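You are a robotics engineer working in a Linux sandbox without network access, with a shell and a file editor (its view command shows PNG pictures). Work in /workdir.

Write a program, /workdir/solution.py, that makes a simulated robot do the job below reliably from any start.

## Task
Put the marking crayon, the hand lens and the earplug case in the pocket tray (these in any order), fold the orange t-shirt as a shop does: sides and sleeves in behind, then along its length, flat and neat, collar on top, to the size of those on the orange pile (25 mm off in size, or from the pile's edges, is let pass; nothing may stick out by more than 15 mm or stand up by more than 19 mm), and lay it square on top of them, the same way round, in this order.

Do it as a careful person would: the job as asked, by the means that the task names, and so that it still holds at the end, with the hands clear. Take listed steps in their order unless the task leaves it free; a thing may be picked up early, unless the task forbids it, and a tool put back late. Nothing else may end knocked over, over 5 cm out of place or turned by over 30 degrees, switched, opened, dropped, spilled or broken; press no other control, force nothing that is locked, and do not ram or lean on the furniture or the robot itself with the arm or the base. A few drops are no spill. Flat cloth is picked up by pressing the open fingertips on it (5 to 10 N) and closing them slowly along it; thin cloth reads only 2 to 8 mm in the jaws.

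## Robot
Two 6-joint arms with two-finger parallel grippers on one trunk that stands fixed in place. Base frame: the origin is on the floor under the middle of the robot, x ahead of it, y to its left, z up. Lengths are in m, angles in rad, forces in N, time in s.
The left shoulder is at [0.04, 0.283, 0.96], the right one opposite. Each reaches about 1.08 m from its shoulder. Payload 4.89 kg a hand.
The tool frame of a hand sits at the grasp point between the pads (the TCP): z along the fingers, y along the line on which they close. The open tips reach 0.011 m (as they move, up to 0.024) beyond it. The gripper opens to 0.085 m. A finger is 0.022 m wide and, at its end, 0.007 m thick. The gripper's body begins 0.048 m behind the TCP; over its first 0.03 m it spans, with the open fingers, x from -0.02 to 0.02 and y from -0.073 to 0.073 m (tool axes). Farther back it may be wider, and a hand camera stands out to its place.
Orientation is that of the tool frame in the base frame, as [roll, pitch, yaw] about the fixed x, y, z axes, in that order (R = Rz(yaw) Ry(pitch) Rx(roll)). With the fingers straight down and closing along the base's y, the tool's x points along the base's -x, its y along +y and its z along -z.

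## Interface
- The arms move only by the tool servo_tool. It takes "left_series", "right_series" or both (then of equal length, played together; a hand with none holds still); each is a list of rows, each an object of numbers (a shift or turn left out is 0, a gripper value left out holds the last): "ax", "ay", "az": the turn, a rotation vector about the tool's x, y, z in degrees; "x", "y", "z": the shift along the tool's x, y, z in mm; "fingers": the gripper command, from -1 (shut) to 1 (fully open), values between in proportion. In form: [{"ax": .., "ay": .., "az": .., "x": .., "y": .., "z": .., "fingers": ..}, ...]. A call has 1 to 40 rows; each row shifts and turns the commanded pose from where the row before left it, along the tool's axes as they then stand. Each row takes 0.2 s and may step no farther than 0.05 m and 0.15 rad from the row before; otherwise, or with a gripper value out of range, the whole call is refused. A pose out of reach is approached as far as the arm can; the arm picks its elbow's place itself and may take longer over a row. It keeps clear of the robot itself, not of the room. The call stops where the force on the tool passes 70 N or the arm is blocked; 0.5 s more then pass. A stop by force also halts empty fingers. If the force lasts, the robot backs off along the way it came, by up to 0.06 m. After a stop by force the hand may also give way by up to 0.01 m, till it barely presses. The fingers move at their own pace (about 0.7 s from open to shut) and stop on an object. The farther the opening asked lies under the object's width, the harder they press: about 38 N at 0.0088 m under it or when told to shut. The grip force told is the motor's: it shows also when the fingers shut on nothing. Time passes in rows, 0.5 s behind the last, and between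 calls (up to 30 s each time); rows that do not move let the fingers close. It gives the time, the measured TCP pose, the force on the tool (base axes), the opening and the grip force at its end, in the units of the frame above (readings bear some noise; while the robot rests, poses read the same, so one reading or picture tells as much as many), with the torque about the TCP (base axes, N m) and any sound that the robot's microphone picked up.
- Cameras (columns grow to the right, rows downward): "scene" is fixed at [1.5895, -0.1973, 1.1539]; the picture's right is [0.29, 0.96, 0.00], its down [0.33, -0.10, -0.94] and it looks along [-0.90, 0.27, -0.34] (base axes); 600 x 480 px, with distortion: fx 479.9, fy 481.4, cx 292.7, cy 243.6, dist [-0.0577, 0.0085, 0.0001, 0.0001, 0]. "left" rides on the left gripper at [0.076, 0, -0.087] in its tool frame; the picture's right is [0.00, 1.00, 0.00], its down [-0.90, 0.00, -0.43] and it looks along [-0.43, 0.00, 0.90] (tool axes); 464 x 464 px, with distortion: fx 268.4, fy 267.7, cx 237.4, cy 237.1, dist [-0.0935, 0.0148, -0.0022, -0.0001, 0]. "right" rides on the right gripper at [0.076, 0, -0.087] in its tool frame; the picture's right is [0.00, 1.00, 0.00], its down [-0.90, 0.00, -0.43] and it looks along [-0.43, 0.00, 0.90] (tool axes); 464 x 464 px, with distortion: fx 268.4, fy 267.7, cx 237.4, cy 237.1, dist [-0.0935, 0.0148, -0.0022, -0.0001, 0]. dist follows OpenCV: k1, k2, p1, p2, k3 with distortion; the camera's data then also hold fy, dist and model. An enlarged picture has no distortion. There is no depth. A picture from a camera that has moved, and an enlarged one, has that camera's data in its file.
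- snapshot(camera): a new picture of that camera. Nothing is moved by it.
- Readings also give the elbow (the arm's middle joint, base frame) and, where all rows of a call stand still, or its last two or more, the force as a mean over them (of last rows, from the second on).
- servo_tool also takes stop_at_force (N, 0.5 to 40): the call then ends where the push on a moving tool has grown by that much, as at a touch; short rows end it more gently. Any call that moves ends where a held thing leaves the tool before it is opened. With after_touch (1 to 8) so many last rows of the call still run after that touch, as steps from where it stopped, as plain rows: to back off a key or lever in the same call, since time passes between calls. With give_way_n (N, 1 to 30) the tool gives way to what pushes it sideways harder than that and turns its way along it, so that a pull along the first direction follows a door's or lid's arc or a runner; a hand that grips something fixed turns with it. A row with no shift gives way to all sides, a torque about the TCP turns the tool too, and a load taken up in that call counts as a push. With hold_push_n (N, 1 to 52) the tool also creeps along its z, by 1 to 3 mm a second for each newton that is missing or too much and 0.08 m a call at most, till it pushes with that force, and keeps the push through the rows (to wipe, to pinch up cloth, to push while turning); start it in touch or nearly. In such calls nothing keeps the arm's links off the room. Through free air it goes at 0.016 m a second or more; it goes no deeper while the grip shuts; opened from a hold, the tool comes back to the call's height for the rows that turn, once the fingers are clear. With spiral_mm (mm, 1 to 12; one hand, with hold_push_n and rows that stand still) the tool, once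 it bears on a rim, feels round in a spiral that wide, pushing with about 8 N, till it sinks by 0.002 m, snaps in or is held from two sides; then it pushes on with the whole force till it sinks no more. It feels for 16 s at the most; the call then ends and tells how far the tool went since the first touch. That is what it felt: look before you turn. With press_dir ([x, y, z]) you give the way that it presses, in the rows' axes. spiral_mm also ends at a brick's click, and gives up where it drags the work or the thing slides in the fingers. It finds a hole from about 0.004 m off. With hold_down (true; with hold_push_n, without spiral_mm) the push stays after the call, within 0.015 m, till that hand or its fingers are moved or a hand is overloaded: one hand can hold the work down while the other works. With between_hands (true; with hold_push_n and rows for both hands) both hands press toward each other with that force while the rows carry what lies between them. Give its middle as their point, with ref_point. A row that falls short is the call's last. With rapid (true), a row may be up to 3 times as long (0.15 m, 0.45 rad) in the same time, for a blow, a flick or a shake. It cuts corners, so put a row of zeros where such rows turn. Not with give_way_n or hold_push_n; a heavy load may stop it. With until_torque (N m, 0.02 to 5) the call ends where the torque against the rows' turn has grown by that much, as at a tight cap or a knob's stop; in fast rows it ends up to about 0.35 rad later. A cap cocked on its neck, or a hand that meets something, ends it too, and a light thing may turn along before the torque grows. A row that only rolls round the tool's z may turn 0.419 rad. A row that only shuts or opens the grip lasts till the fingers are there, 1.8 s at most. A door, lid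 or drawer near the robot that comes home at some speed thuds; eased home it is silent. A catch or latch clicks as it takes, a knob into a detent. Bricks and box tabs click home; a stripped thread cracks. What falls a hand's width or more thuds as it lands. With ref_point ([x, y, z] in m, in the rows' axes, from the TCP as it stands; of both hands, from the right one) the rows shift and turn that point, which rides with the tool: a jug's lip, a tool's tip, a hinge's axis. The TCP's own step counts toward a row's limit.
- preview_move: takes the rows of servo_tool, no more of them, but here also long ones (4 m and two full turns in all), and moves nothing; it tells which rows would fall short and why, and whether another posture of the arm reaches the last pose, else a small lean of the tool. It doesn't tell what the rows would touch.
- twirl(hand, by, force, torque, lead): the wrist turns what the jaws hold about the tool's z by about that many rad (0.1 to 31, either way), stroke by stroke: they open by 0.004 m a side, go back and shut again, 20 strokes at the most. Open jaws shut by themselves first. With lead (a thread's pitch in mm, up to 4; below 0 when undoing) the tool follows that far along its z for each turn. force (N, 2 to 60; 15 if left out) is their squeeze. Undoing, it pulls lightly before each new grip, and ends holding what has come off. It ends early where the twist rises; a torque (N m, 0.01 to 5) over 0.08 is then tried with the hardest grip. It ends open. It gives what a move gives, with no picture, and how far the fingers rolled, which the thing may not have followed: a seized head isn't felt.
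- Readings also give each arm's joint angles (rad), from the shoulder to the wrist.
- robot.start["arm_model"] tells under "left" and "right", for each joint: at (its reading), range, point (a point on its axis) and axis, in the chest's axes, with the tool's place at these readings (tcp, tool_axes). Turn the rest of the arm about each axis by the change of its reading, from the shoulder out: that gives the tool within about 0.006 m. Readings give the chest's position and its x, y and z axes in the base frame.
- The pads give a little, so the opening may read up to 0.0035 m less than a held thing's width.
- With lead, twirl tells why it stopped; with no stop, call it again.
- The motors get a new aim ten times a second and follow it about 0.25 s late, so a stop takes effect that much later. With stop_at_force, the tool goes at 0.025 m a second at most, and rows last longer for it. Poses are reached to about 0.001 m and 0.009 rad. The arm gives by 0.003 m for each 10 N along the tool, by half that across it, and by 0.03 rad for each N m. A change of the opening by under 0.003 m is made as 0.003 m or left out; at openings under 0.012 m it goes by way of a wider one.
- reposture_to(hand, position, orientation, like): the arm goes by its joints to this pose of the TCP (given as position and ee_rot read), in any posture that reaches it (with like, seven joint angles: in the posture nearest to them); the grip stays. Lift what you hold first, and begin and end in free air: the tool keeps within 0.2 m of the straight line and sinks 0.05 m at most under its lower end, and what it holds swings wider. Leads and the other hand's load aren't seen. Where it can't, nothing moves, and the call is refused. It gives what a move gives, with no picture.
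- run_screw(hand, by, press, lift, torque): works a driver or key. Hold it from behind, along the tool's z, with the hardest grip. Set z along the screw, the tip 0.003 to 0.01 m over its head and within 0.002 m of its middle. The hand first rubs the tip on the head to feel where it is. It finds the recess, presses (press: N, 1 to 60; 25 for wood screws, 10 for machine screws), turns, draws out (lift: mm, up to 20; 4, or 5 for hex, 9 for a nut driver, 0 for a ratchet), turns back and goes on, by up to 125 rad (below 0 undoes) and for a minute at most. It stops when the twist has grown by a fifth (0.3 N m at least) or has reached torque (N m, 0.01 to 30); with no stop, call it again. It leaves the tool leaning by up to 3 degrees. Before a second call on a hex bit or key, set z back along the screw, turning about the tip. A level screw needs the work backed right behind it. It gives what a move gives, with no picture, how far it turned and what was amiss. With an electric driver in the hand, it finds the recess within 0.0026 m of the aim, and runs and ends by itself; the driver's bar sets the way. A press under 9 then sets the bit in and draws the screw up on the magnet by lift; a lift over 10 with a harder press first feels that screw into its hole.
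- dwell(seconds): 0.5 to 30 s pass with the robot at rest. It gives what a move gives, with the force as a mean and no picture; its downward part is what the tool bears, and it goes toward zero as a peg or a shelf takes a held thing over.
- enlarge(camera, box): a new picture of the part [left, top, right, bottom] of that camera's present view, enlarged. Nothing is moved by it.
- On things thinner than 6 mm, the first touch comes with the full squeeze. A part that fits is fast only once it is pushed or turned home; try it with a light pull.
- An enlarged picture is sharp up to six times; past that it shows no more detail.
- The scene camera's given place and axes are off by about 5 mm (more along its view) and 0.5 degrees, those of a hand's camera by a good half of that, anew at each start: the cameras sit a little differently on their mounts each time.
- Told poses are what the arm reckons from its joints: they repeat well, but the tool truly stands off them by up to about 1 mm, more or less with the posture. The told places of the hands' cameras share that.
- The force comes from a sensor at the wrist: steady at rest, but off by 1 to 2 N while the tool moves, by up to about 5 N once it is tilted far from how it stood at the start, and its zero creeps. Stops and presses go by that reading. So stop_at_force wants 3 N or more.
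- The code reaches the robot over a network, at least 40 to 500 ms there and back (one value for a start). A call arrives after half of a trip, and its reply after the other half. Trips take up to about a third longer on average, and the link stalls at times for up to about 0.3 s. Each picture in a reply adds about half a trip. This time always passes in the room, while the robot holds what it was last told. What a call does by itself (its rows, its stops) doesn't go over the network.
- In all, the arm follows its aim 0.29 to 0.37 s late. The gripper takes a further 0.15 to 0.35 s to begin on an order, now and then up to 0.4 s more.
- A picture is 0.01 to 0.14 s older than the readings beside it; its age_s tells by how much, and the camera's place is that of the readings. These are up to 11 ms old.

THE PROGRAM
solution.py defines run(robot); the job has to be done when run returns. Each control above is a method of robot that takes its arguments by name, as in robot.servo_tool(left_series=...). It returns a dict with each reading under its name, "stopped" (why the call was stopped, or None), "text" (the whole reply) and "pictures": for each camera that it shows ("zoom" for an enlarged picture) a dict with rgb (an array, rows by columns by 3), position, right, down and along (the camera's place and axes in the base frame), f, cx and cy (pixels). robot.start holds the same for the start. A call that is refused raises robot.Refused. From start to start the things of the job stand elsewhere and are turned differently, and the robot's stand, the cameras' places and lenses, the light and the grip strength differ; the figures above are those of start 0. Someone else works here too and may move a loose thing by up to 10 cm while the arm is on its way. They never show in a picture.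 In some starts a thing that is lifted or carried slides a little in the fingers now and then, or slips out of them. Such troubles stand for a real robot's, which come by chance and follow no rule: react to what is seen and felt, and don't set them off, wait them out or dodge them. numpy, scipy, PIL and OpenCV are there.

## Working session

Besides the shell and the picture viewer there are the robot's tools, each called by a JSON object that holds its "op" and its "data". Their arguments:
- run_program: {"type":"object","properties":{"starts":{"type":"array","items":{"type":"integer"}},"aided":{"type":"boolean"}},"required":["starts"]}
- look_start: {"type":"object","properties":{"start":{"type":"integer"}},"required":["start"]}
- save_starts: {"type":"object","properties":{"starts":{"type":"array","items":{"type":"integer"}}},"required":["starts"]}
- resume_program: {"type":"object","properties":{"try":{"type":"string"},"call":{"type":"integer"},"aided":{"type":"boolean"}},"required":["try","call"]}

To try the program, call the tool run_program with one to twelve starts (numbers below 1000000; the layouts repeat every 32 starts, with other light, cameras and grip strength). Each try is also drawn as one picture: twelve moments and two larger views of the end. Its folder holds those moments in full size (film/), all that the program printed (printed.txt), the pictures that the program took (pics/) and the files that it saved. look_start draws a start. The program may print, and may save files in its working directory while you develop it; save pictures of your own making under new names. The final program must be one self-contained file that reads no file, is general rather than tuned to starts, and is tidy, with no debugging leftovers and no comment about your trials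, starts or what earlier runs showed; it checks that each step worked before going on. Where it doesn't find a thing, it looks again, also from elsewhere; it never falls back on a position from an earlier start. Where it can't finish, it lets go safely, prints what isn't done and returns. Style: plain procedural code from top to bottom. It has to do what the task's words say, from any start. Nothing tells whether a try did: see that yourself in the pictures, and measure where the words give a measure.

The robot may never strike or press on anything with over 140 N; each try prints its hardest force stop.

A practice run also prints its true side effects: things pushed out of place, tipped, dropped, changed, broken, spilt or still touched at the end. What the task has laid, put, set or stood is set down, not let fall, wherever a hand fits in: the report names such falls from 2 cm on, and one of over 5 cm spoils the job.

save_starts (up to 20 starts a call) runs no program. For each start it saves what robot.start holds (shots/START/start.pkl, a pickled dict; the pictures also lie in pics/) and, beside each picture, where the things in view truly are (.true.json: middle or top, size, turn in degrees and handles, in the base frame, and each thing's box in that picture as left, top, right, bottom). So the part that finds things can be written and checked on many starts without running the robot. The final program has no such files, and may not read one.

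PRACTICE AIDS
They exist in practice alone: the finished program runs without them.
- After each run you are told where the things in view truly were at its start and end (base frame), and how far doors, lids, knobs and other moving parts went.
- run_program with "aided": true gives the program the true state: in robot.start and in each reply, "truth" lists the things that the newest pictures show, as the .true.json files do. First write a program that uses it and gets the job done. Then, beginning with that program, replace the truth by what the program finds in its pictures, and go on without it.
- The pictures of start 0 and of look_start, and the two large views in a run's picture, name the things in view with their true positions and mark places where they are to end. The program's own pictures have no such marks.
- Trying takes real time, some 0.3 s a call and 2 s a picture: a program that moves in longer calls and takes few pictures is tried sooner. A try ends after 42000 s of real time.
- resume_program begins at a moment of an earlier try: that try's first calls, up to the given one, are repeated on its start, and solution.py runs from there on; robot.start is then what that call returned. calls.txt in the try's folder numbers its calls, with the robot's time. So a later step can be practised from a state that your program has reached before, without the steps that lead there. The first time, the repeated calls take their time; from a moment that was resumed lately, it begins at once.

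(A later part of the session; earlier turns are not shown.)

```bash
cd /workdir && python3 dev/ends.py 021 tmp/a.png all S3 4 && cat dev/ends.py dev/sheet.py
```

```text
"""python3 dev/ends.py RUN out.png starts tags [cols] : ortho crops (pile frame as measured for 'stack') of right-hand pictures with these tags"""
import sys,glob,pickle,re,cv2,numpy as np
sys.path.insert(0,'/workdir/dev')
from stack import G,warp
run,out,starts,tags=sys.argv[1:5]; cells=[]; tags=tags.split(','); cols=int(sys.argv[5]) if len(sys.argv)>5 else len(tags)
if starts=='all': starts=','.join(sorted((d.split('start')[-1] for d in glob.glob(f'/workdir/runs/{run}_start*')),key=int))
for s in starts.split(','):
    d=f'/workdir/runs/{run}_start{s}'; L=open(d+'/log.txt').read()
    l=[l for l in L.splitlines() if '] stack ' in l]
    for tag in tags:
        im=np.zeros((300,247,3),np.uint8)
        fs=sorted(glob.glob(f'{d}/p*_{tag}_right.pkl'))
        if l and fs:
            ll=l[0] if tag not in('S2','S3') else [x for x in L.splitlines() if '] pile {' in x][-1]
            m=re.search(r"\[\s*([-\d.]+)\s*,\s*([-\d.]+)\s*\]\), 'length': ([\d.]+), 'width': ([\d.]+), 'heading': ([-\d.]+)",ll)
            cx,cy,ln,w,h=map(float,m.groups()); res=.0015
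            A,B=np.meshgrid(np.arange(300)*res-.225,np.arange(247)*res-.185,indexing='ij')
            P=np.array([cx,cy])+G['turned'](np.stack([A,B],-1),h); X,Y=P[...,0],P[...,1]
            ps=[pickle.load(open(f,'rb'))[0] for f in fs[:2]]
            a,b=warp(ps[0],X,Y,.79)[0],warp(ps[-1],X,Y,.79)[0]; im=np.where((B<0)[...,None],a,b)[...,::-1].copy()
            cv2.rectangle(im,(int((.185-w/2)/res),int((.225-ln/2)/res)),(int((.185+w/2)/res),int((.225+ln/2)/res)),(255,255,255),1)
        cv2.putText(im,f'{s} {tag}',(3,12),0,.45,(0,0,0),2); cells.append(im)
while len(cells)%cols: cells.append(cells[0]*0)
cv2.imwrite(out,np.vstack([np.hstack(cells[i:i+cols]) for i in range(0,len(cells),cols)]))
"""python3 dev/sheet.py RUN out.png tag1,tag2,... [starts] [H] [cols]: rows=starts, cols=tags (png = ortho, else scene pkl)"""
import sys,glob,pickle,cv2,numpy as np,os
run,out,tags=sys.argv[1:4]; tags=tags.split(',')
ds=sorted(glob.glob(f'/workdir/runs/{run}_start*'),key=lambda d:int(d.split('start')[-1]))
if len(sys.argv)>4 and sys.argv[4]!='all': ds=[f'/workdir/runs/{run}_start{s}' for s in sys.argv[4].split(',')]
H=int(sys.argv[5]) if len(sys.argv)>5 else 200
cols=int(sys.argv[6]) if len(sys.argv)>6 else len(tags)
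W=int(H*1.4); cells=[]
for d in ds:
    yt=0.38
    try:
        import re
        l=[l for l in open(d+'/log.txt') if ' places ' in l][0]
        yt=float(re.findall(r'array\(\[\s*([-\d.]+)\s*,\s*([-\d.]+)',l)[0][1])
    except Exception: pass
    for t in tags:
        im=np.zeros((H,W,3),np.uint8)
        if os.path.exists(f'{d}/{t}.png'):
            a=cv2.imread(f'{d}/{t}.png')
            if a.shape[:2]==(380,950):
                yc=0.0
                if t[0] in 'EF':
                    m=cv2.inRange(cv2.cvtColor(a,cv2.COLOR_BGR2HSV),(2,110,40),(17,255,255))>0
                    if m.any(): yc=np.median(np.nonzero(m)[1])*0.002-1.0
                c=int(np.clip((yc+1.0)/0.002,217,950-217))
                a=a[25:335,c-217:c+217]
            im=cv2.resize(a,(W,H),interpolation=cv2.INTER_AREA if H<310 else cv2.INTER_CUBIC)
        else:
            fs=sorted(glob.glob(f'{d}/p*_{t}_scene.pkl'))
            if fs:
                pic=pickle.load(open(fs[-1],'rb'))[0]
                q=np.array([0.72,0.0,0.88])-pic['position']; z=q@pic['along']
                u,v=pic['cx']+pic['f']*(q@pic['right'])/z,pic['cy']+pic['f']*(q@pic['down'])/z
                big=any(k in t for k in ('hang','lift','over'))
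                hh=min(235,int(pic['f']*(0.36 if big else 0.27)/z))
                if big: v-=hh*0.3
                a=cv2.getRectSubPix(np.ascontiguousarray(pic['rgb'][:,:,::-1]),(int(hh*2.8),2*hh),(float(u),float(v)))
                im=cv2.resize(a,(W,H),interpolation=cv2.INTER_AREA if H<2*hh else cv2.INTER_CUBIC)
        cv2.putText(im,d.split('start')[-1]+' '+t,(3,13),0,0.45,(0,0,0),3); cv2.putText(im,d.split('start')[-1]+' '+t,(3,13),0,0.45,(0,255,255),1)
        cells.append(im)
while len(cells)%cols: cells.append(cells[0]*0)
cv2.imwrite(out,np.vstack([np.hstack(cells[i:i+cols]) for i in range(0,len(cells),cols)]))
```

```bash
cd /workdir && for d in runs/021_start*; do echo "$d $(tail -1 $d/log.txt | cut -c1-30) $(stat -c %y $d/log.txt | cut -c12-19) $(stat -c %y $d/film.png | cut -c12-19)  $(stat -c %y $(ls $d/p001*) | cut -c12-19)"; done; for d in runs/019_start*; do echo "$d $(tail -1 $d/log.txt | cut -c1-30)"; done; uptime
```

```text
runs/021_start1921 [12295|553.4] tray {'centre':  04:19:28 00:00:00  00:54:40
runs/021_start1958 [12197|518.5] tray {'centre':  04:17:14 00:00:00  00:54:04
runs/021_start1993 [12226|523.9] tray {'centre':  04:18:26 00:00:00  00:54:45
runs/021_start2026 [12703|490.6] tray {'centre':  04:26:16 00:00:00  00:54:41
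runs/021_start2059 [8498|369.5] tray {'centre': a 03:16:17 00:00:00  00:54:47
runs/021_start2092 [11016|405.3] tray {'centre':  03:57:32 00:00:00  00:54:02
runs/021_start2125 [11519|493.1] tray {'centre':  04:06:31 00:00:00  00:54:39
runs/021_start2159 [11031|421.9] tray {'centre':  03:57:47 00:00:00  00:54:00
runs/021_start2195 [11503|443.7] tray {'centre':  04:06:13 00:00:00  00:54:36
runs/021_start2228 [13025|560.2] tray {'centre':  04:31:02 00:00:00  00:54:05
runs/021_start2261 [12236|531.6] tray {'centre':  04:17:53 00:00:00  00:54:06
runs/021_start2294 [11972|487.0] tray {'centre':  04:13:27 00:00:00  00:54:00
runs/019_start1541 [6217|457.0] tray {'centre': a
runs/019_start1570 [6244|474.0] tray {'centre': a
runs/019_start1616 [6591|498.7] tray {'centre': a
runs/019_start1650 [6810|491.8] tray {'centre': a
runs/019_start1668 [6501|521.9] tray {'centre': a
runs/019_start1703 [5627|484.9] tray {'centre': a
runs/019_start1731 [6163|482.9] tray {'centre': a
runs/019_start1768 [6151|492.9] tray {'centre': a
runs/019_start1820 [6666|539.9] tray {'centre': a
runs/019_start1841 [6585|540.3] tray {'centre': a
runs/019_start1856 [6604|473.0] tray {'centre': a
runs/019_start1902 [6722|468.0] tray {'centre': a
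 06:46:36 up 1 day,  9:52,  0 users,  load average: 0.40, 0.11, 0.03
```

View /workdir/tmp/a.png

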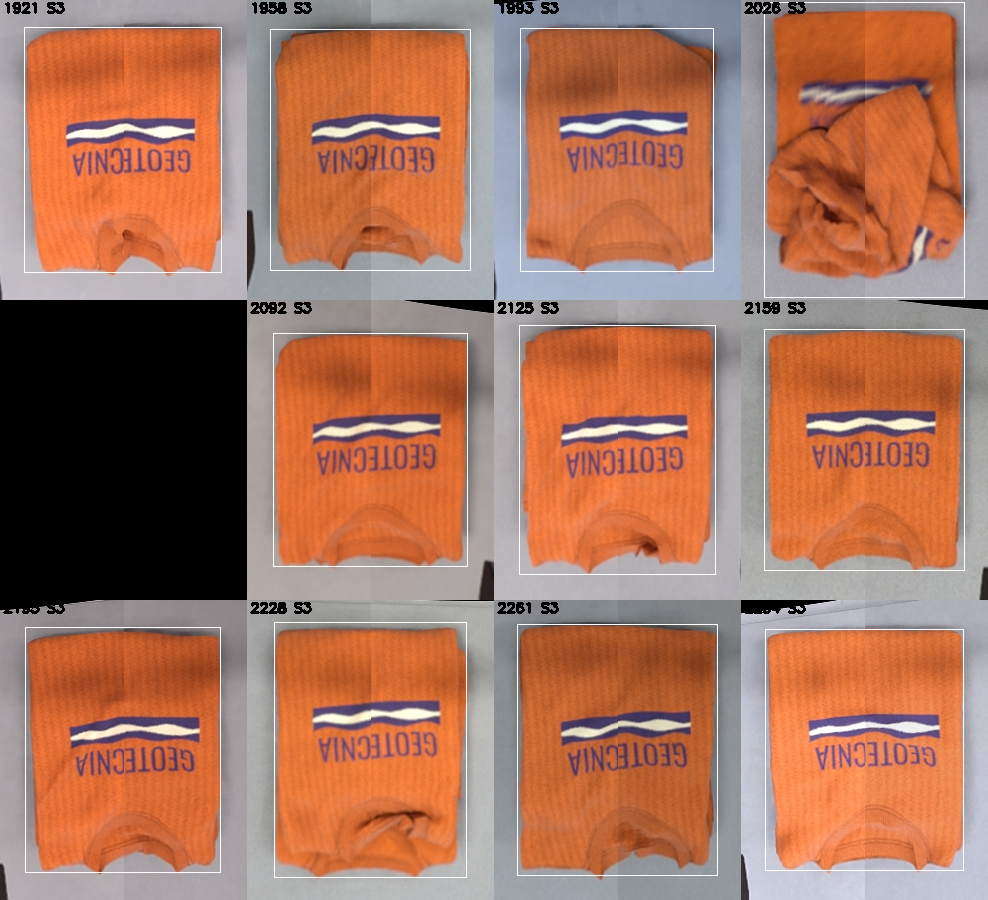

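```bash
cd /workdir && for s in 2026 1993 2228; do echo "== $s"; grep -n -e 'STEP 3' -A40 runs/021_start$s/log.txt | grep -v -e 'taut' -e creases | cut -c1-330 | sed -n 1,36p; done
```

```text
== 2026
64:[4798|245.2] STEP 3 area 0.193
65-[4798|245.2] strip {'centre': [0.748, 0.007], 'heading': 90.818, 'length': 0.679, 'width': 0.29, 'stray': 0.013} [[-13, -13, -10, -8, -8, -7, -5, -3, -2, 0, 0, -1, -1, 1, 3, 2, 2, 2, 1, 1, 1, 3, 4, 4, 2, 1, -1, -1, -1, 0, 0, 0], [-1, -1, -1, 0, 0, 2, 2, 1, 1, 1, 0, 2, 2, 2, 1, 1, 1, -2, -2, 0, 2, 1, -1, -1, -2, -2, 0, -2, -3,
66-[4798|245.2] pinch {'left': [0.862, 0.33, 0.767, 0.818, 0.0, 0.0], 'right': [0.62, 0.327, 0.77, 0.818, 29.997, 0.428]}
67-[4935|252.7] down l [0.863 0.33  0.763] F[-1.8, -1.7, 8.7] g56.4/2 | r [0.622 0.326 0.766] F[-3.2, -0.4, 2.0] g55.3/0
68-[5345|258.4] shut l [0.864 0.329 0.768] F[-1.1, -4.0, 17.1] g4.0/20 | r [0.622 0.326 0.768] F[-3.6, -2.0, 6.7] g6.0/9
69-[5427|259.6] held l [0.862 0.331 0.777] F[-0.1, -0.5, -0.3] g3.6/21 | r [0.622 0.326 0.784] F[-3.2, 0.0, 0.8] g6.0/8
70-[5705|263.5] Dlift l [0.862 0.227 1.155] F[0.6, -0.8, -0.1] g3.6/21 | r [0.623 0.206 1.155] F[-3.9, 1.0, -0.3] g4.8/21 [[0.643, 0.236, 1.147], [0.793, 0.214, 1.145], [0.729, -0.076, 0.746], [0.72, -0.049, 0.76]] [0.729, -0.155, 0.742] 1.158
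71-[5949|267.5] collar -0.449 -0.503 -0.148 0.15 [0.746 0.329]
72-[6292|271.2] Dlaid l [0.86  0.    0.781] F[-0.9, 0.3, 0.9] g3.6/21 | r [ 0.616 -0.003  0.785] F[-3.9, -0.1, 2.3] g4.8/20 [[0.643, 0.022, 0.775], [0.803, -0.02, 0.768], [0.729, -0.076, 0.746], [0.72, -0.048, 0.762]] [0.729, -0.154, 0.742] 0.788
73-[6545|278.7] D l [0.502 0.599 1.08 ] F[-0.2, -1.2, 0.1] g85.2/0 | r [0.689 0.062 1.222] F[-1.5, 0.2, 0.0] g85.2/0 [[0.666, -0.077, 0.754], [0.796, -0.025, 0.75], [0.729, -0.076, 0.746], [0.72, -0.05, 0.759]] [0.729, -0.154, 0.742] 0.787
74-[6545|278.7] strip {'centre': [0.744, 0.023], 'heading': 92.881, 'length': 0.406, 'width': 0.292, 'stray': 0.005} [[-5, -5, -2, -1, -1, -1, 0, 0, 1, 2, 1, 0, 0, 1, 1, -2, 2], [1, 1, 0, 0, 0, 0, 0, 1, 1, 1, 0, -1, -1, -1, -1, -3, -4]]
75-[6545|278.7] STEP 4 area 0.111
76-[6545|278.7] strip {'centre': [0.744, 0.023], 'heading': 92.881, 'length': 0.406, 'width': 0.292, 'stray': 0.005} [[-5, -5, -2, -1, -1, -1, 0, 0, 1, 2, 1, 0, 0, 1, 1, -2, 2], [1, 1, 0, 0, 0, 0, 0, 1, 1, 1, 0, -1, -1, -1, -1, -3, -4]]
77-[6554|282.2] pile {'centre': array([ 0.81193695, -0.53106024]), 'length': 0.36332681274414064, 'width': 0.2815254211425781, 'heading': 2.075026273727417}
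78-[6599|293.8] drawn l [0.5  0.6  1.08] F[-0.2, -1.3, -0.8] g85.2/0 | r [ 0.678 -0.362  0.786] F[2.8, -4.1, 8.8] g85.5/0
79-[6608|295.7] pile {'centre': array([ 0.68182751, -0.3703082 ]), 'length': 0.3605617370605469, 'width': 0.28229464721679687, 'heading': 1.7357045412063599}
80-[6616|297.8] P l [0.499 0.6   1.08 ] F[-0.7, -1.5, -0.5] g85.2/0 | r [0.69  0.024 1.221] F[-1.4, -0.1, 0.3] g85.2/0 [[0.666, -0.077, 0.754], [0.796, -0.025, 0.75], [0.729, -0.076, 0.746], [0.72, -0.05, 0.759]] [0.729, -0.154, 0.742] 0.787
81-[6616|297.8] strip {'centre': [0.742, 0.023], 'heading': 93.032, 'length': 0.403, 'width': 0.289, 'stray': 0.005} [[-4, -4, -1, -1, 0, -1, 0, 1, 0, 1, 2, 1, 0, 1, 1, -1, 2], [1, 1, 0, 0, 0, 1, 1, 1, 1, 1, -1, -2, -1, -2, -1, -2, -5]]
82-[6616|297.8] pinch {'left': [0.624, -0.058, 0.767, 3.032, 29.694, 6.58], 'right': [0.863, -0.046, 0.763, 3.032, -0.264, 4.993]}
83-[6786|306.3] down l [ 0.629 -0.059  0.761] F[-1.1, -2.7, 6.0] g85.5/1 | r [ 0.864 -0.046  0.757] F[-0.1, -1.0, 8.9] g85.5/0
84-[7280|310.4] shut l [ 0.627 -0.059  0.771] F[2.0, -1.5, 12.9] g10.8/18 | r [ 0.864 -0.044  0.77 ] F[-0.6, 1.5, 10.8] g13.7/20
85-[7455|311.6] held l [ 0.626 -0.058  0.784] F[0.4, -1.2, -0.4] g10.0/17 | r [ 0.863 -0.046  0.782] F[-0.9, 0.5, -0.6] g11.2/15
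86-[7455|311.6] hang 0.233 0.403 0.17
87-[7793|314.5] Elift l [0.615 0.046 1.1  ] F[0.8, -1.7, -0.5] g9.6/16 | r [0.851 0.051 1.1  ] F[-3.0, 0.4, -0.6] g11.2/15 [[0.656, 0.022, 1.104], [0.791, 0.065, 1.077], [0.727, 0.017, 1.079], [0.715, 0.054, 1.091]] [0.717, 0.01, 1.003] 1.115
88-[8287|319.1] Ehang l [ 0.442 -0.248  1.098] F[1.1, -1.4, -0.4] g9.2/15 | r [ 0.452 -0.492  1.096] F[-0.6, 0.7, -0.2] g11.2/14 [[0.421, -0.29, 1.089], [0.462, -0.428, 1.08], [0.416, -0.361, 1.076], [0.455, -0.349, 1.087]] [0.416, -0.353, 0.997] 1.114
89-[8846|323.6] Elaid l [ 0.725 -0.241  0.825] F[-1.4, -2.9, 3.3] g9.6/16 | r [ 0.734 -0.486  0.823] F[-2.8, 0.5, 2.6] g11.6/15 [[0.707, -0.287, 0.823], [0.743, -0.42, 0.81], [0.708, -0.353, 0.828], [0.743, -0.341, 0.814]] [0.656, -0.344, 0.81] 0.842
91-[9287|331.3] S054 l [0.501 0.6   1.075] F[-0.4, -0.9, 0.6] g85.2/0 | r [ 0.76 -0.37  1.05] F[-0.1, 0.0, -0.1] g85.2/0 [[0.79, -0.281, 0.803], [0.758, -0.417, 0.792], [0.781, -0.345, 0.809], [0.76, -0.34, 0.793]] [0.69, -0.345, 0.801] 0.836
93-[9643|347.3] S048 l [0.499 0.601 1.08 ] F[-0.3, -1.3, -0.2] g85.2/0 | r [ 0.761 -0.372  1.05 ] F[-0.3, 0.0, 0.0] g85.2/0 [[0.791, -0.281, 0.801], [0.758, -0.417, 0.792], [0.782, -0.344, 0.804], [0.76, -0.34, 0.793]] [0.694, -0.348, 0.801] 0.841
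95-[10319|362.2] S043 l [0.5  0.6  1.08] F[-0.4, -1.7, -0.1] g85.2/0 | r [ 0.762 -0.369  1.05 ] F[-0.5, 0.2, 0.4] g85.2/0 [[0.793, -0.277, 0.789], [0.762, -0.416, 0.795], [0.815, -0.353, 0.787], [0.787, -0.327, 0.783]] [0.889, -0.356, 0.752] 0.845
97-[10455|369.9] S039 l [0.5  0.6  1.08] F[-0.6, -1.1, 0.3] g85.2/0 | r [ 0.761 -0.37   1.05 ] F[-0.1, 0.2, 0.4] g85.2/0 [[0.793, -0.277, 0.789], [0.762, -0.416, 0.795], [0.815, -0.353, 0.788], [0.787, -0.327, 0.783]] [0.889, -0.356, 0.752] 0.845
99-[10606|378.7] S036 l [0.5  0.6  1.08] F[-0.6, -0.7, -0.9] g85.2/0 | r [ 0.761 -0.371  1.051] F[-0.4, 0.2, 0.1] g85.2/0 [[0.793, -0.277, 0.789], [0.762, -0.416, 0.795], [0.815, -0.353, 0.788], [0.787, -0.327, 0.783]] [0.889, -0.356, 0.752] 0.845
101-[10969|386.9] S036 l [0.499 0.6   1.08 ] F[-0.4, -1.1, 0.0] g85.2/0 | r [ 0.762 -0.371  1.05 ] F[-0.4, 0.2, 0.6] g85.2/0 [[0.81, -0.273, 0.791], [0.77, -0.418, 0.799], [0.825, -0.354, 0.784], [0.803, -0.326, 0.782]] [0.889, -0.356, 0.744] 0.864
102-[11317|395.8] E l [0.5   0.599 1.08 ] F[-1.4, -0.9, 0.1] g85.2/0 | r [ 0.553 -0.368  1.22 ] F[-1.4, 0.1, 0.1] g85.2/0 [[0.817, -0.272, 0.793], [0.84, -0.423, 0.798], [0.838, -0.35, 0.782], [0.819, -0.328, 0.79]] [0.888, -0.351, 0.742] 0.87
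103-[11317|395.8] stack 0.005 477 {'centre': array([ 0.68182751, -0.3703082 ]), 'length': 0.3605617370605469, 'width': 0.28229464721679687, 'heading': 1.7357045412063599}
104-[11342|400.4] S1 l [0.5  0.6  1.08] F[0.1, -1.3, -0.1] g85.2/0 | r [ 0.653 -0.301  1.078] F[0.3, 0.4, 0.1] g85.2/0 [[0.817, -0.272, 0.793], [0.84, -0.423, 0.798], [0.838, -0.35, 0.782], [0.819, -0.328, 0.79]] [0.888, -0.351, 0.742] 0.87
== 1993
74:[5246|277.0] STEP 3 area 0.187
75-[5246|277.0] strip {'centre': [0.754, -0.031], 'heading': 90.818, 'length': 0.679, 'width': 0.28, 'stray': 0.008} [[-8, -8, -6, -7, -7, -5, -5, -4, -4, -2, -1, -1, -1, 1, 0, 2, 2, 1, 1, 1, 1, 0, 0, 2, 1, 1, 3, 3, 0, 0, 0, 0], [1, 0, 0, 0, 1, 1, 1, 3, 2, 0, 2, 0, -1, -1, 1, 0, 0, 2, 2, 1, -1, -1, -2, -2, -2, -4, -3, -3, -3, -4
76-[5246|277.0] pinch {'left': [0.864, 0.292, 0.767, 0.818, 0.0, 0.0], 'right': [0.63, 0.289, 0.77, 0.818, 29.997, 0.428]}
77-[5380|284.5] down l [0.864 0.291 0.762] F[-1.9, -1.6, 9.8] g56.8/3 | r [0.634 0.288 0.767] F[-0.8, -1.1, 8.0] g55.7/1
78-[5637|287.7] shut l [0.865 0.291 0.767] F[0.4, -1.0, 16.9] g6.7/23 | r [0.635 0.288 0.77 ] F[-0.4, -1.9, 14.4] g4.8/30
79-[5712|288.9] held l [0.863 0.292 0.776] F[0.1, 0.1, -0.7] g6.1/20 | r [0.635 0.288 0.781] F[0.9, -2.2, -0.3] g4.5/30
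80-[6032|293.0] Dlift l [0.864 0.226 1.154] F[-1.1, 0.1, 0.0] g6.1/21 | r [0.631 0.207 1.156] F[2.4, 0.9, 0.2] g4.5/30 [[0.673, 0.255, 1.142], [0.786, 0.242, 1.14], [0.699, -0.038, 0.745], [0.764, -0.018, 0.761]] [0.739, -0.14, 0.742] 1.159
81-[6289|296.3] collar -0.411 -0.447 -0.137 0.147 [0.752 0.291]
82-[6507|298.9] Dlaid l [0.857 0.018 0.782] F[-0.9, 0.9, 1.2] g6.1/21 | r [0.622 0.014 0.785] F[0.5, -0.6, 4.0] g4.0/30 [[0.667, 0.041, 0.779], [0.78, 0.028, 0.781], [0.699, -0.038, 0.745], [0.763, -0.018, 0.761]] [0.739, -0.139, 0.742] 0.79
83-[6823|305.9] D l [0.5   0.601 1.079] F[-0.2, -0.5, -0.4] g85.1/0 | r [0.69  0.061 1.22 ] F[0.1, -0.5, 0.5] g85.1/0 [[0.671, -0.017, 0.783], [0.792, -0.046, 0.785], [0.699, -0.037, 0.745], [0.763, -0.018, 0.761]] [0.737, -0.138, 0.742] 0.789
84-[6823|305.9] strip {'centre': [0.752, 0.028], 'heading': 90.26, 'length': 0.384, 'width': 0.285, 'stray': 0.006} [[-1, -1, -1, -1, 1, 1, 1, 2, 2, 2, 2, 0, 0, -2, -2, -6], [0, 0, 0, -2, -2, -2, 0, 0, 1, 1, 1, 1, 1, -1, -1, 1]]
85-[6823|305.9] STEP 4 area 0.103
86-[6823|305.9] strip {'centre': [0.752, 0.028], 'heading': 90.26, 'length': 0.384, 'width': 0.285, 'stray': 0.006} [[-1, -1, -1, -1, 1, 1, 1, 2, 2, 2, 2, 0, 0, -2, -2, -6], [0, 0, 0, -2, -2, -2, 0, 0, 1, 1, 1, 1, 1, -1, -1, 1]]
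87-[6831|309.3] pile {'centre': array([ 0.8891272 , -0.58081909]), 'length': 0.358885009765625, 'width': 0.2771988525390625, 'heading': -8.530769348144531}
88-[6885|320.4] drawn l [0.5   0.599 1.08 ] F[-0.3, 0.0, -0.7] g85.1/0 | r [ 0.683 -0.366  0.787] F[4.3, -3.8, 9.6] g86.1/2
89-[6893|322.4] pile {'centre': array([ 0.6863324 , -0.36789459]), 'length': 0.35788214111328126, 'width': 0.27792532348632815, 'heading': -8.972625732421875}
90-[6903|324.4] P l [0.5  0.6  1.08] F[-0.3, -0.3, -0.6] g85.1/0 | r [0.69  0.028 1.219] F[0.2, -0.3, 0.5] g85.1/0 [[0.671, -0.017, 0.783], [0.792, -0.046, 0.785], [0.699, -0.037, 0.745], [0.763, -0.018, 0.761]] [0.737, -0.138, 0.742] 0.789
91-[6903|324.4] strip {'centre': [0.75, 0.028], 'heading': 90.239, 'length': 0.38, 'width': 0.283, 'stray': 0.005} [[-2, 0, 0, 0, 0, 2, 2, 2, 2, 3, 3, 1, -1, -3, -3, -5], [0, 0, -1, -3, -3, -3, -1, 1, 1, 1, 1, 1, 1, 1, -1, 0]]
92-[6903|324.4] pinch {'left': [0.632, -0.08, 0.767, 0.239, 29.979, 5.125], 'right': [0.864, -0.079, 0.763, 0.239, -0.021, 5.0]}
93-[7101|331.5] down l [ 0.64  -0.08   0.758] F[-3.4, -1.1, 5.0] g86.4/2 | r [ 0.864 -0.079  0.758] F[0.2, 0.4, 5.9] g85.1/1
94-[7470|335.1] shut l [ 0.637 -0.081  0.77 ] F[0.7, -0.7, 12.3] g6.4/24 | r [ 0.864 -0.079  0.772] F[-0.8, -0.1, 10.2] g7.7/28
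95-[7596|336.2] held l [ 0.636 -0.079  0.781] F[-1.9, -0.1, -2.9] g6.1/22 | r [ 0.864 -0.079  0.787] F[0.5, 0.5, 0.3] g7.2/27
96-[7596|336.2] hang 0.254 0.38 0.126
97-[7901|339.2] Elift l [0.625 0.025 1.12 ] F[-0.4, -0.7, -2.0] g5.6/22 | r [0.857 0.017 1.12 ] F[-0.8, 0.1, -0.5] g7.2/28 [[0.823, 0.044, 0.839], [0.856, 0.083, 1.048], [0.743, 0.023, 1.007], [0.718, 0.056, 0.952]] [0.732, 0.0, 1.083] 1.128
98-[8661|344.0] Ehang l [ 0.487 -0.211  1.119] F[-0.2, -0.5, 0.9] g5.6/21 | r [ 0.452 -0.446  1.117] F[0.6, 0.6, -0.7] g7.2/28 [[0.467, -0.406, 0.83], [0.507, -0.445, 1.043], [0.486, -0.33, 1.003], [0.495, -0.313, 0.957]] [0.453, -0.312, 1.082] 1.127
99-[9352|348.7] Elaid l [ 0.784 -0.255  0.824] F[-1.5, -1.4, 1.8] g5.6/22 | r [ 0.748 -0.492  0.821] F[-2.1, 1.4, 4.5] g7.7/29 [[0.515, -0.437, 0.8], [0.709, -0.465, 0.78], [0.706, -0.349, 0.781], [0.659, -0.333, 0.781]] [0.744, -0.356, 0.804] 0.836
101-[9907|357.0] S054 l [0.5  0.6  1.08] F[-0.3, -0.1, -0.7] g85.1/0 | r [ 0.765 -0.369  1.05 ] F[0.4, -0.1, 0.5] g85.1/0 [[0.513, -0.437, 0.798], [0.709, -0.465, 0.78], [0.706, -0.349, 0.781], [0.659, -0.333, 0.781]] [0.797, -0.374, 0.803] 0.836
103-[9962|372.9] S048 l [0.5  0.6  1.08] F[-0.4, 0.0, -0.8] g85.1/0 | r [ 0.767 -0.367  1.05 ] F[0.3, -0.1, 0.4] g85.1/0 [[0.513, -0.437, 0.798], [0.709, -0.465, 0.78], [0.706, -0.349, 0.781], [0.659, -0.333, 0.781]] [0.797, -0.374, 0.803] 0.836
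105-[10031|385.6] S043 l [0.499 0.6   1.079] F[-0.6, 0.5, -0.5] g85.1/0 | r [ 0.766 -0.367  1.05 ] F[0.2, 0.2, 0.5] g85.1/0 [[0.513, -0.437, 0.798], [0.709, -0.465, 0.78], [0.706, -0.349, 0.781], [0.659, -0.333, 0.781]] [0.797, -0.374, 0.803] 0.836
107-[10140|399.0] S039 l [0.501 0.6   1.079] F[-0.5, 0.1, -0.8] g85.1/0 | r [ 0.767 -0.369  1.051] F[0.7, 0.1, 0.4] g85.1/0 [[0.513, -0.437, 0.798], [0.709, -0.465, 0.78], [0.706, -0.349, 0.781], [0.659, -0.333, 0.781]] [0.797, -0.374, 0.803] 0.836
109-[10318|411.8] S036 l [0.5  0.6  1.08] F[-0.6, 0.4, -0.9] g85.1/0 | r [ 0.766 -0.368  1.05 ] F[0.5, 0.4, 0.6] g85.1/0 [[0.513, -0.437, 0.798], [0.709, -0.465, 0.78], [0.706, -0.349, 0.781], [0.659, -0.333, 0.781]] [0.797, -0.374, 0.803] 0.836
111-[10519|425.2] S036 l [0.5   0.6   1.081] F[-0.2, 0.1, -0.5] g85.1/0 | r [ 0.766 -0.368  1.05 ] F[0.5, 0.3, 0.8] g85.1/0 [[0.513, -0.437, 0.798], [0.709, -0.465, 0.78], [0.706, -0.349, 0.781], [0.659, -0.333, 0.781]] [0.852, -0.375, 0.781] 0.836
112-[10593|433.6] E l [0.5  0.6  1.08] F[-0.6, 0.2, -1.1] g85.1/0 | r [ 0.557 -0.368  1.219] F[0.0, -0.5, 0.4] g85.1/0 [[0.513, -0.437, 0.798], [0.709, -0.465, 0.78], [0.706, -0.349, 0.781], [0.659, -0.333, 0.781]] [0.852, -0.375, 0.781] 0.836
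113-[10593|433.6] stack 0.0 765 {'centre': array([ 0.6863324 , -0.36789459]), 'length': 0.35788214111328126, 'width': 0.27792532348632815, 'heading': -8.972625732421875}
114-[10613|438.4] S1 l [0.5   0.6   1.079] F[-0.9, 0.4, -0.9] g85.1/0 | r [ 0.657 -0.3    1.08 ] F[0.2, 0.4, 0.6] g85.1/0 [[0.513, -0.437, 0.798], [0.709, -0.465, 0.78], [0.706, -0.349, 0.781], [0.659, -0.333, 0.781]] [0.852, -0.375, 0.781] 0.836
== 2228
69:[5767|255.5] STEP 3 area 0.184
70-[5767|255.5] strip {'centre': [0.75, -0.043], 'heading': 90.7, 'length': 0.699, 'width': 0.277, 'stray': 0.012} [[-8, -8, -6, -4, -5, -3, -3, -3, -2, -2, -2, 0, -1, -1, -1, -1, 0, 2, 4, 4, 3, 3, 3, 3, 2, 2, 4, 4, 4, 5, 7, 5], [2, 1, -1, 1, 1, 2, 2, 2, 2, 1, 1, 1, 2, 2, 2, 2, 2, -1, -1, -1, -3, -4, -4, -4, -4, -5, -7, -7, -7, 
71-[5767|255.5] pinch {'left': [0.852, 0.29, 0.767, 0.7, 0.0, 0.0], 'right': [0.634, 0.287, 0.77, 0.7, 29.998, 0.366]}
72-[5886|264.4] down l [0.853 0.289 0.762] F[-1.9, -2.1, 10.9] g56.1/3 | r [0.639 0.288 0.765] F[-1.9, -0.3, 7.6] g55.4/1
73-[6348|270.2] shut l [0.854 0.288 0.767] F[0.3, -4.6, 17.5] g3.3/38 | r [0.64  0.288 0.768] F[-0.7, -2.2, 12.0] g3.6/14
74-[6423|271.4] held l [0.852 0.29  0.776] F[-0.5, -1.0, -0.5] g3.3/38 | r [0.64  0.287 0.78 ] F[0.0, 0.0, -1.5] g3.3/12
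75-[6643|274.6] Dlift l [0.85  0.226 1.174] F[-0.1, -0.5, -1.4] g3.3/37 | r [0.637 0.209 1.175] F[0.7, -0.7, 0.3] g3.3/13 [[0.702, 0.211, 1.164], [0.775, 0.218, 1.137], [0.71, -0.057, 0.745], [0.775, -0.033, 0.762]] [0.738, -0.154, 0.742] 1.17
76-[6831|277.8] collar -0.408 -0.455 -0.148 0.135 [0.748 0.288]
77-[7019|280.3] Dlaid l [ 0.856 -0.02   0.781] F[-0.2, 0.9, 1.1] g3.3/37 | r [ 0.637 -0.025  0.785] F[0.2, 0.3, 0.0] g3.3/14 [[0.705, -0.037, 0.761], [0.823, -0.021, 0.747], [0.71, -0.061, 0.745], [0.777, -0.039, 0.76]] [0.738, -0.157, 0.742] 0.79
78-[7298|287.9] D l [0.499 0.599 1.081] F[0.4, -0.1, -0.1] g84.8/0 | r [0.69 0.06 1.22] F[0.0, -0.8, -0.6] g85.1/0 [[0.704, -0.039, 0.757], [0.823, -0.02, 0.749], [0.71, -0.061, 0.745], [0.776, -0.039, 0.76]] [0.738, -0.157, 0.742] 0.788
79-[7298|287.9] strip {'centre': [0.756, 0.026], 'heading': 91.347, 'length': 0.407, 'width': 0.282, 'stray': 0.014} [[-2, -2, -1, 0, 0, 1, 1, 1, 2, 2, 1, 1, -2, -6, -9, -11, -14], [0, 0, -2, -3, -2, -2, -1, -1, -1, 2, 3, 3, 5, 4, 4, 1, -1]]
80-[7298|287.9] STEP 4 area 0.109
81-[7298|287.9] strip {'centre': [0.756, 0.026], 'heading': 91.347, 'length': 0.407, 'width': 0.282, 'stray': 0.014} [[-2, -2, -1, 0, 0, 1, 1, 1, 2, 2, 1, 1, -2, -6, -9, -11, -14], [0, 0, -2, -3, -2, -2, -1, -1, -1, 2, 3, 3, 5, 4, 4, 1, -1]]
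82-[7307|290.9] pile {'centre': array([ 0.833, -0.572]), 'length': 0.358, 'width': 0.276, 'heading': 0.0}
83-[7360|301.1] drawn l [0.5  0.6  1.08] F[0.3, -0.3, -0.7] g84.8/0 | r [ 0.682 -0.353  0.786] F[3.2, -5.3, 8.3] g86.1/2
84-[7371|303.1] pile {'centre': array([ 0.68783295, -0.36170264]), 'length': 0.3579996337890625, 'width': 0.28007284545898437, 'heading': -0.65106201171875}
85-[7383|305.1] P l [0.5   0.6   1.079] F[0.1, -0.3, -0.4] g84.8/0 | r [0.689 0.028 1.22 ] F[0.0, -0.5, -0.4] g85.1/0 [[0.704, -0.039, 0.757], [0.823, -0.02, 0.749], [0.71, -0.061, 0.745], [0.776, -0.039, 0.76]] [0.738, -0.157, 0.742] 0.788
86-[7383|305.1] strip {'centre': [0.755, 0.026], 'heading': 91.145, 'length': 0.405, 'width': 0.279, 'stray': 0.013} [[-3, -3, -2, 0, 1, 1, 1, 2, 2, 2, 3, 1, -2, -4, -7, -11, -13], [0, 0, -2, -1, -1, -2, 0, 0, -1, 3, 4, 4, 4, 3, 3, 2, -2]]
87-[7383|305.1] pinch {'left': [0.64, -0.056, 0.767, 1.145, 29.894, 5.599], 'right': [0.868, -0.052, 0.763, 1.145, -0.1, 4.999]}
88-[7593|312.4] down l [ 0.643 -0.056  0.762] F[-0.7, 1.6, 4.0] g85.1/1 | r [ 0.868 -0.052  0.757] F[-0.4, -2.0, 8.3] g85.5/2
89-[8152|316.5] shut l [ 0.641 -0.056  0.772] F[2.9, 3.8, 14.8] g10.6/36 | r [ 0.869 -0.051  0.77 ] F[-0.5, 0.3, 10.3] g9.6/38
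90-[8366|317.7] held l [ 0.641 -0.056  0.784] F[0.6, 1.0, -0.2] g9.9/34 | r [ 0.868 -0.052  0.784] F[-0.5, -0.5, -0.7] g9.2/38
91-[8366|317.7] hang 0.239 0.405 0.166
92-[8727|320.6] Elift l [0.634 0.047 1.108] F[1.2, 0.5, -0.5] g9.6/33 | r [0.86  0.043 1.106] F[-1.3, -0.6, -0.3] g9.2/37 [[0.705, 0.051, 1.098], [0.822, 0.056, 1.076], [0.709, 0.031, 1.097], [0.776, 0.057, 1.098]] [0.727, 0.02, 1.013] 1.111
93-[9239|325.0] Ehang l [ 0.453 -0.236  1.104] F[0.3, -1.5, -1.1] g9.2/32 | r [ 0.454 -0.47   1.1  ] F[0.5, 0.4, -0.6] g9.2/36 [[0.461, -0.308, 1.095], [0.464, -0.425, 1.074], [0.441, -0.312, 1.093], [0.467, -0.379, 1.095]] [0.433, -0.331, 1.007] 1.109
94-[9880|329.8] Elaid l [ 0.741 -0.24   0.825] F[-2.3, -2.8, 3.6] g9.6/34 | r [ 0.739 -0.476  0.822] F[-1.9, 1.1, 3.4] g9.2/37 [[0.756, -0.312, 0.819], [0.744, -0.43, 0.798], [0.734, -0.317, 0.823], [0.759, -0.385, 0.813]] [0.671, -0.332, 0.804] 0.832
96-[10464|338.3] S054 l [0.501 0.6   1.076] F[0.1, 0.0, -0.6] g85.1/0 | r [ 0.766 -0.363  1.049] F[-0.4, -0.7, 0.7] g85.1/0 [[0.779, -0.316, 0.793], [0.752, -0.428, 0.791], [0.787, -0.32, 0.8], [0.776, -0.387, 0.785]] [0.724, -0.333, 0.803] 0.838
98-[10799|354.0] S048 l [0.499 0.6   1.08 ] F[0.0, 0.3, -0.4] g85.1/0 | r [ 0.768 -0.362  1.05 ] F[0.0, -0.7, 0.4] g85.1/0 [[0.779, -0.316, 0.793], [0.752, -0.428, 0.791], [0.787, -0.32, 0.799], [0.775, -0.387, 0.785]] [0.733, -0.33, 0.804] 0.838
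100-[11075|368.0] S043 l [0.5  0.6  1.08] F[-0.6, -0.2, -0.3] g85.1/0 | r [ 0.768 -0.361  1.05 ] F[-0.6, -1.0, 0.1] g85.1/0 [[0.779, -0.316, 0.792], [0.753, -0.429, 0.792], [0.787, -0.319, 0.798], [0.775, -0.387, 0.785]] [0.748, -0.344, 0.806] 0.854
102-[11231|384.5] S039 l [0.5  0.6  1.08] F[-0.1, 0.5, -0.6] g85.1/0 | r [ 0.767 -0.363  1.05 ] F[0.3, -1.5, -0.3] g85.1/0 [[0.779, -0.316, 0.792], [0.752, -0.429, 0.792], [0.787, -0.319, 0.796], [0.776, -0.387, 0.785]] [0.834, -0.333, 0.786] 0.816
104-[11254|392.1] S036 l [0.5  0.6  1.08] F[-0.5, -0.6, -0.5] g85.1/0 | r [ 0.768 -0.363  1.05 ] F[0.8, -1.0, 0.0] g85.1/0 [[0.779, -0.316, 0.792], [0.752, -0.429, 0.792], [0.787, -0.319, 0.796], [0.776, -0.387, 0.785]] [0.834, -0.333, 0.786] 0.816
106-[11324|399.6] S036 l [0.5  0.6  1.08] F[0.0, -0.5, -0.1] g85.1/0 | r [ 0.768 -0.362  1.05 ] F[0.3, -1.0, 0.5] g85.1/0 [[0.779, -0.316, 0.792], [0.752, -0.429, 0.792], [0.787, -0.319, 0.796], [0.776, -0.387, 0.785]] [0.834, -0.333, 0.786] 0.816
107-[11390|408.6] E l [0.499 0.6   1.08 ] F[0.0, -0.8, -0.4] g85.1/0 | r [ 0.558 -0.362  1.218] F[-0.3, -0.5, -0.3] g85.1/0 [[0.779, -0.316, 0.792], [0.752, -0.429, 0.792], [0.787, -0.319, 0.796], [0.776, -0.387, 0.785]] [0.834, -0.333, 0.786] 0.816
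108-[11390|408.6] stack 0.0 702 {'centre': array([ 0.68783295, -0.36170264]), 'length': 0.3579996337890625, 'width': 0.28007284545898437, 'heading': -0.65106201171875}
109-[11408|413.8] S1 l [0.499 0.6   1.08 ] F[0.0, 0.0, -0.7] g85.1/0 | r [ 0.658 -0.292  1.079] F[-0.3, -0.8, -0.4] g85.1/0 [[0.779, -0.316, 0.792], [0.752, -0.429, 0.792], [0.787, -0.319, 0.796], [0.776, -0.387, 0.785]] [0.834, -0.333, 0.786] 0.816
```

```bash
cd /workdir && python3 dev/sheet.py 021 tmp/a.png C,Dlift,Dlaid,P,Elift,Ehang,Elaid,S054 2026,1993,2228,2159 230 4; cat dev/packet.py
```

```text
"""python3 dev/packet.py RUN out.png starts [tag] : ortho of the packet's open end with the E pinch fingers drawn"""
import sys,glob,pickle,re,cv2,numpy as np,ast
sys.path.insert(0,'/workdir/dev')
from stack import G,warp
run,out,starts=sys.argv[1:4]; cells=[]
if starts=='all': starts=','.join(sorted((d.split('start')[-1] for d in glob.glob(f'/workdir/runs/{run}_start*')),key=int))
for s in starts.split(','):
    d=f'/workdir/runs/{run}_start{s}'; L=open(d+'/log.txt').read().splitlines()
    hs=[i for i,l in enumerate(L) if '] hang ' in l]
    if not hs: continue
    hang,length,depth=map(float,L[hs[-1]].split()[2:5])
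    l=[l for l in L[:hs[-1]] if '] strip {' in l][-1]; r=ast.literal_eval(l[l.index('{'):l.index('}')+1])
    f=[f for f in sorted(glob.glob(f'{d}/p*_P_*.pkl')) if 'scene' not in f][-1]; pic,truth=pickle.load(open(f,'rb'))
    res=.0008; B,A=np.meshgrid(np.arange(400)*res-.16,np.arange(290)*res-.015,indexing='ij')
    o=np.array(r['centre'])-length/2*G['unit'](r['heading'])
    P=o+G['turned'](np.stack([A,-B],-1),r['heading']); im=warp(pic,P[...,0],P[...,1],.756)[0][...,::-1].copy()
    g=im.astype(np.float32); im=np.uint8(np.clip((g-cv2.GaussianBlur(g,(0,0),12))*1.2+g,0,255))
    px=lambda a,b:(int((a+.015)/res),int((b+.16)/res))
    for side in(1,-1):
        b=side*(r['width']/2-.028)
        for a in(depth,depth-.092): cv2.rectangle(im,px(a,b-.011),px(a+.007,b+.011),(255,255,255),1)
    for t in truth or []:
        if t['name']=='orange t-shirt':
            for c in t['own_corners'][:2]:
                q=G['turned'](np.array(c[:2])-o,-r['heading']); cv2.circle(im,px(q[0],-q[1]),3,(255,0,0),-1)
    cv2.putText(im,f'{s} d{depth} L{length}',(3,12),0,.45,(0,0,0),2); cells.append(im)
while len(cells)%6: cells.append(cells[0]*0)
cv2.imwrite(out,np.vstack([np.hstack(cells[i:i+6]) for i in range(0,len(cells),6)]))
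```

View /workdir/tmp/a.png

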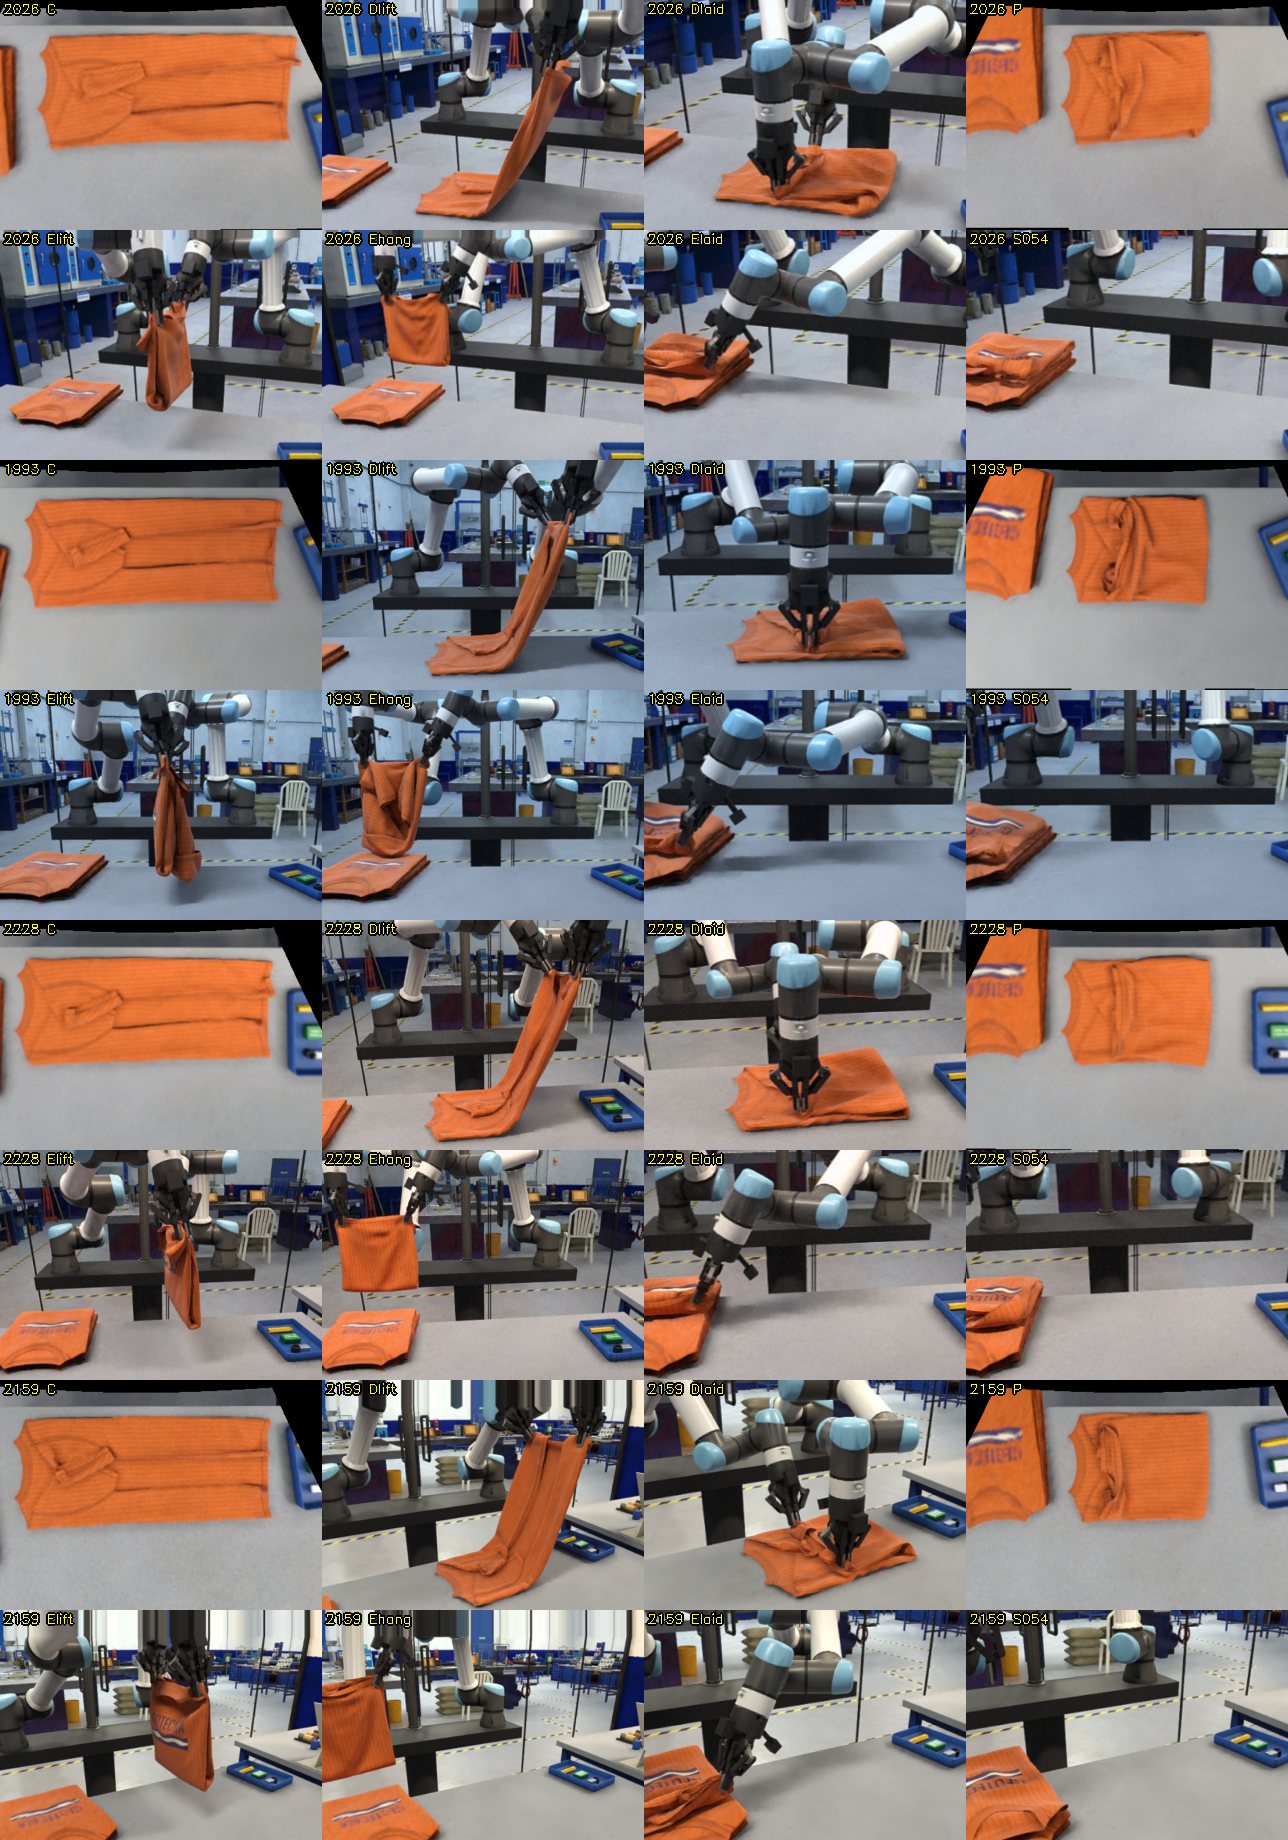

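```bash
cd /workdir && python3 dev/packet.py 021 tmp/b.png all; python3 dev/ends.py 021 tmp/c.png all S054 4; for r in 019 021; do for d in runs/${r}_start*; do echo "$d $(grep -h '] hang ' $d/log.txt | cut -d' ' -f3-) strip $(grep -h -A1 'STEP 3' $d/log.txt | grep -o "'length': [0-9.]*") $(grep -h '] collar' $d/log.txt | cut -d' ' -f3-4) $(grep -h -B1 '] hang ' $d/log.txt | grep -o 'g[0-9.]*/[0-9]*' | tr '\n' ' ') $(grep -h creases $d/log.txt | head -1| cut -d' ' -f3-)"; done; done
```

```text
runs/019_start1541 0.249 0.389 0.14 strip 'length': 0.676 -0.503 -0.556 g10.4/35 g8.4/35  
runs/019_start1570 0.26 0.382 0.122 strip 'length': 0.686 -0.467 -0.507 g8.8/37 g10.0/34  
runs/019_start1616 0.246 0.386 0.14 strip 'length': 0.675 -0.349 -0.39 g8.1/38 g8.8/35  
runs/019_start1650 0.263 0.371 0.108 strip 'length': 0.685 -0.345 -0.377 g9.7/30 g8.4/34  
runs/019_start1668 0.255 0.381 0.125 strip 'length': 0.68 -0.343 -0.374 g8.1/39 g7.5/38  
runs/019_start1703 0.266 0.392 0.125 strip 'length': 0.702 -0.367 -0.401 g6.8/25 g8.8/28  
runs/019_start1731 0.262 0.4 0.138 strip 'length': 0.705 -0.371 -0.419 g10.0/32 g9.6/33  
runs/019_start1768 0.262 0.378 0.116 strip 'length': 0.684 -0.342 -0.374 g8.8/36 g8.4/42  
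runs/019_start1820 0.271 0.391 0.12 strip 'length': 0.706 -0.386 -0.425 g8.0/29 g6.8/22  
runs/019_start1841 0.25 0.39 0.14 strip 'length': 0.684 -0.36 -0.398 g8.1/35 g9.6/41  
runs/019_start1856 0.258 0.389 0.132 strip 'length': 0.691 -0.457 -0.504 g8.3/26 g9.6/25  
runs/019_start1902 0.254 0.38 0.126 strip 'length': 0.678 -0.479 -0.536 g8.3/23 g9.9/20  
runs/021_start1921 0.241 0.403 0.162 strip 'length': 0.697 -0.463 -0.514 g7.6/30 g9.6/30  [990, 1199]
runs/021_start1958 0.255 0.383 0.128 strip 'length': 0.687 -0.365 -0.403 g7.5/34 g8.1/41  [693, 1152]
runs/021_start1993 0.254 0.38 0.126 strip 'length': 0.679 -0.411 -0.447 g6.1/22 g7.2/27  [673, 569]
runs/021_start2026 0.233 0.403 0.17 strip 'length': 0.679 -0.449 -0.503 g10.0/17 g11.2/15  [1078, 1845]
runs/021_start2059  strip    
runs/021_start2092 0.254 0.38 0.126 strip 'length': 0.678 -0.383 -0.422 g8.9/35 g10.0/30  [0, 0]
runs/021_start2125 0.246 0.391 0.145 strip 'length': 0.683 -0.415 -0.449 g8.8/31 g9.5/28  [1580, 1436]
runs/021_start2159 0.254 0.379 0.125 strip 'length': 0.687 -0.393 -0.429 g8.0/40 g7.6/32  [45, 0]
runs/021_start2195 0.254 0.383 0.129 strip 'length': 0.682 -0.367 -0.409 g9.7/39 g8.0/39  [1177, 4]
runs/021_start2228 0.239 0.405 0.166 strip 'length': 0.699 -0.408 -0.455 g9.9/34 g9.2/38  [1472, 1467]
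runs/021_start2261 0.249 0.395 0.145 strip 'length': 0.699 -0.385 -0.419 g8.8/23 g8.8/26  [1667, 0]
runs/021_start2294 0.249 0.39 0.141 strip 'length': 0.688 -0.451 -0.492 g7.9/26 g10.4/25  [32, 0]
```

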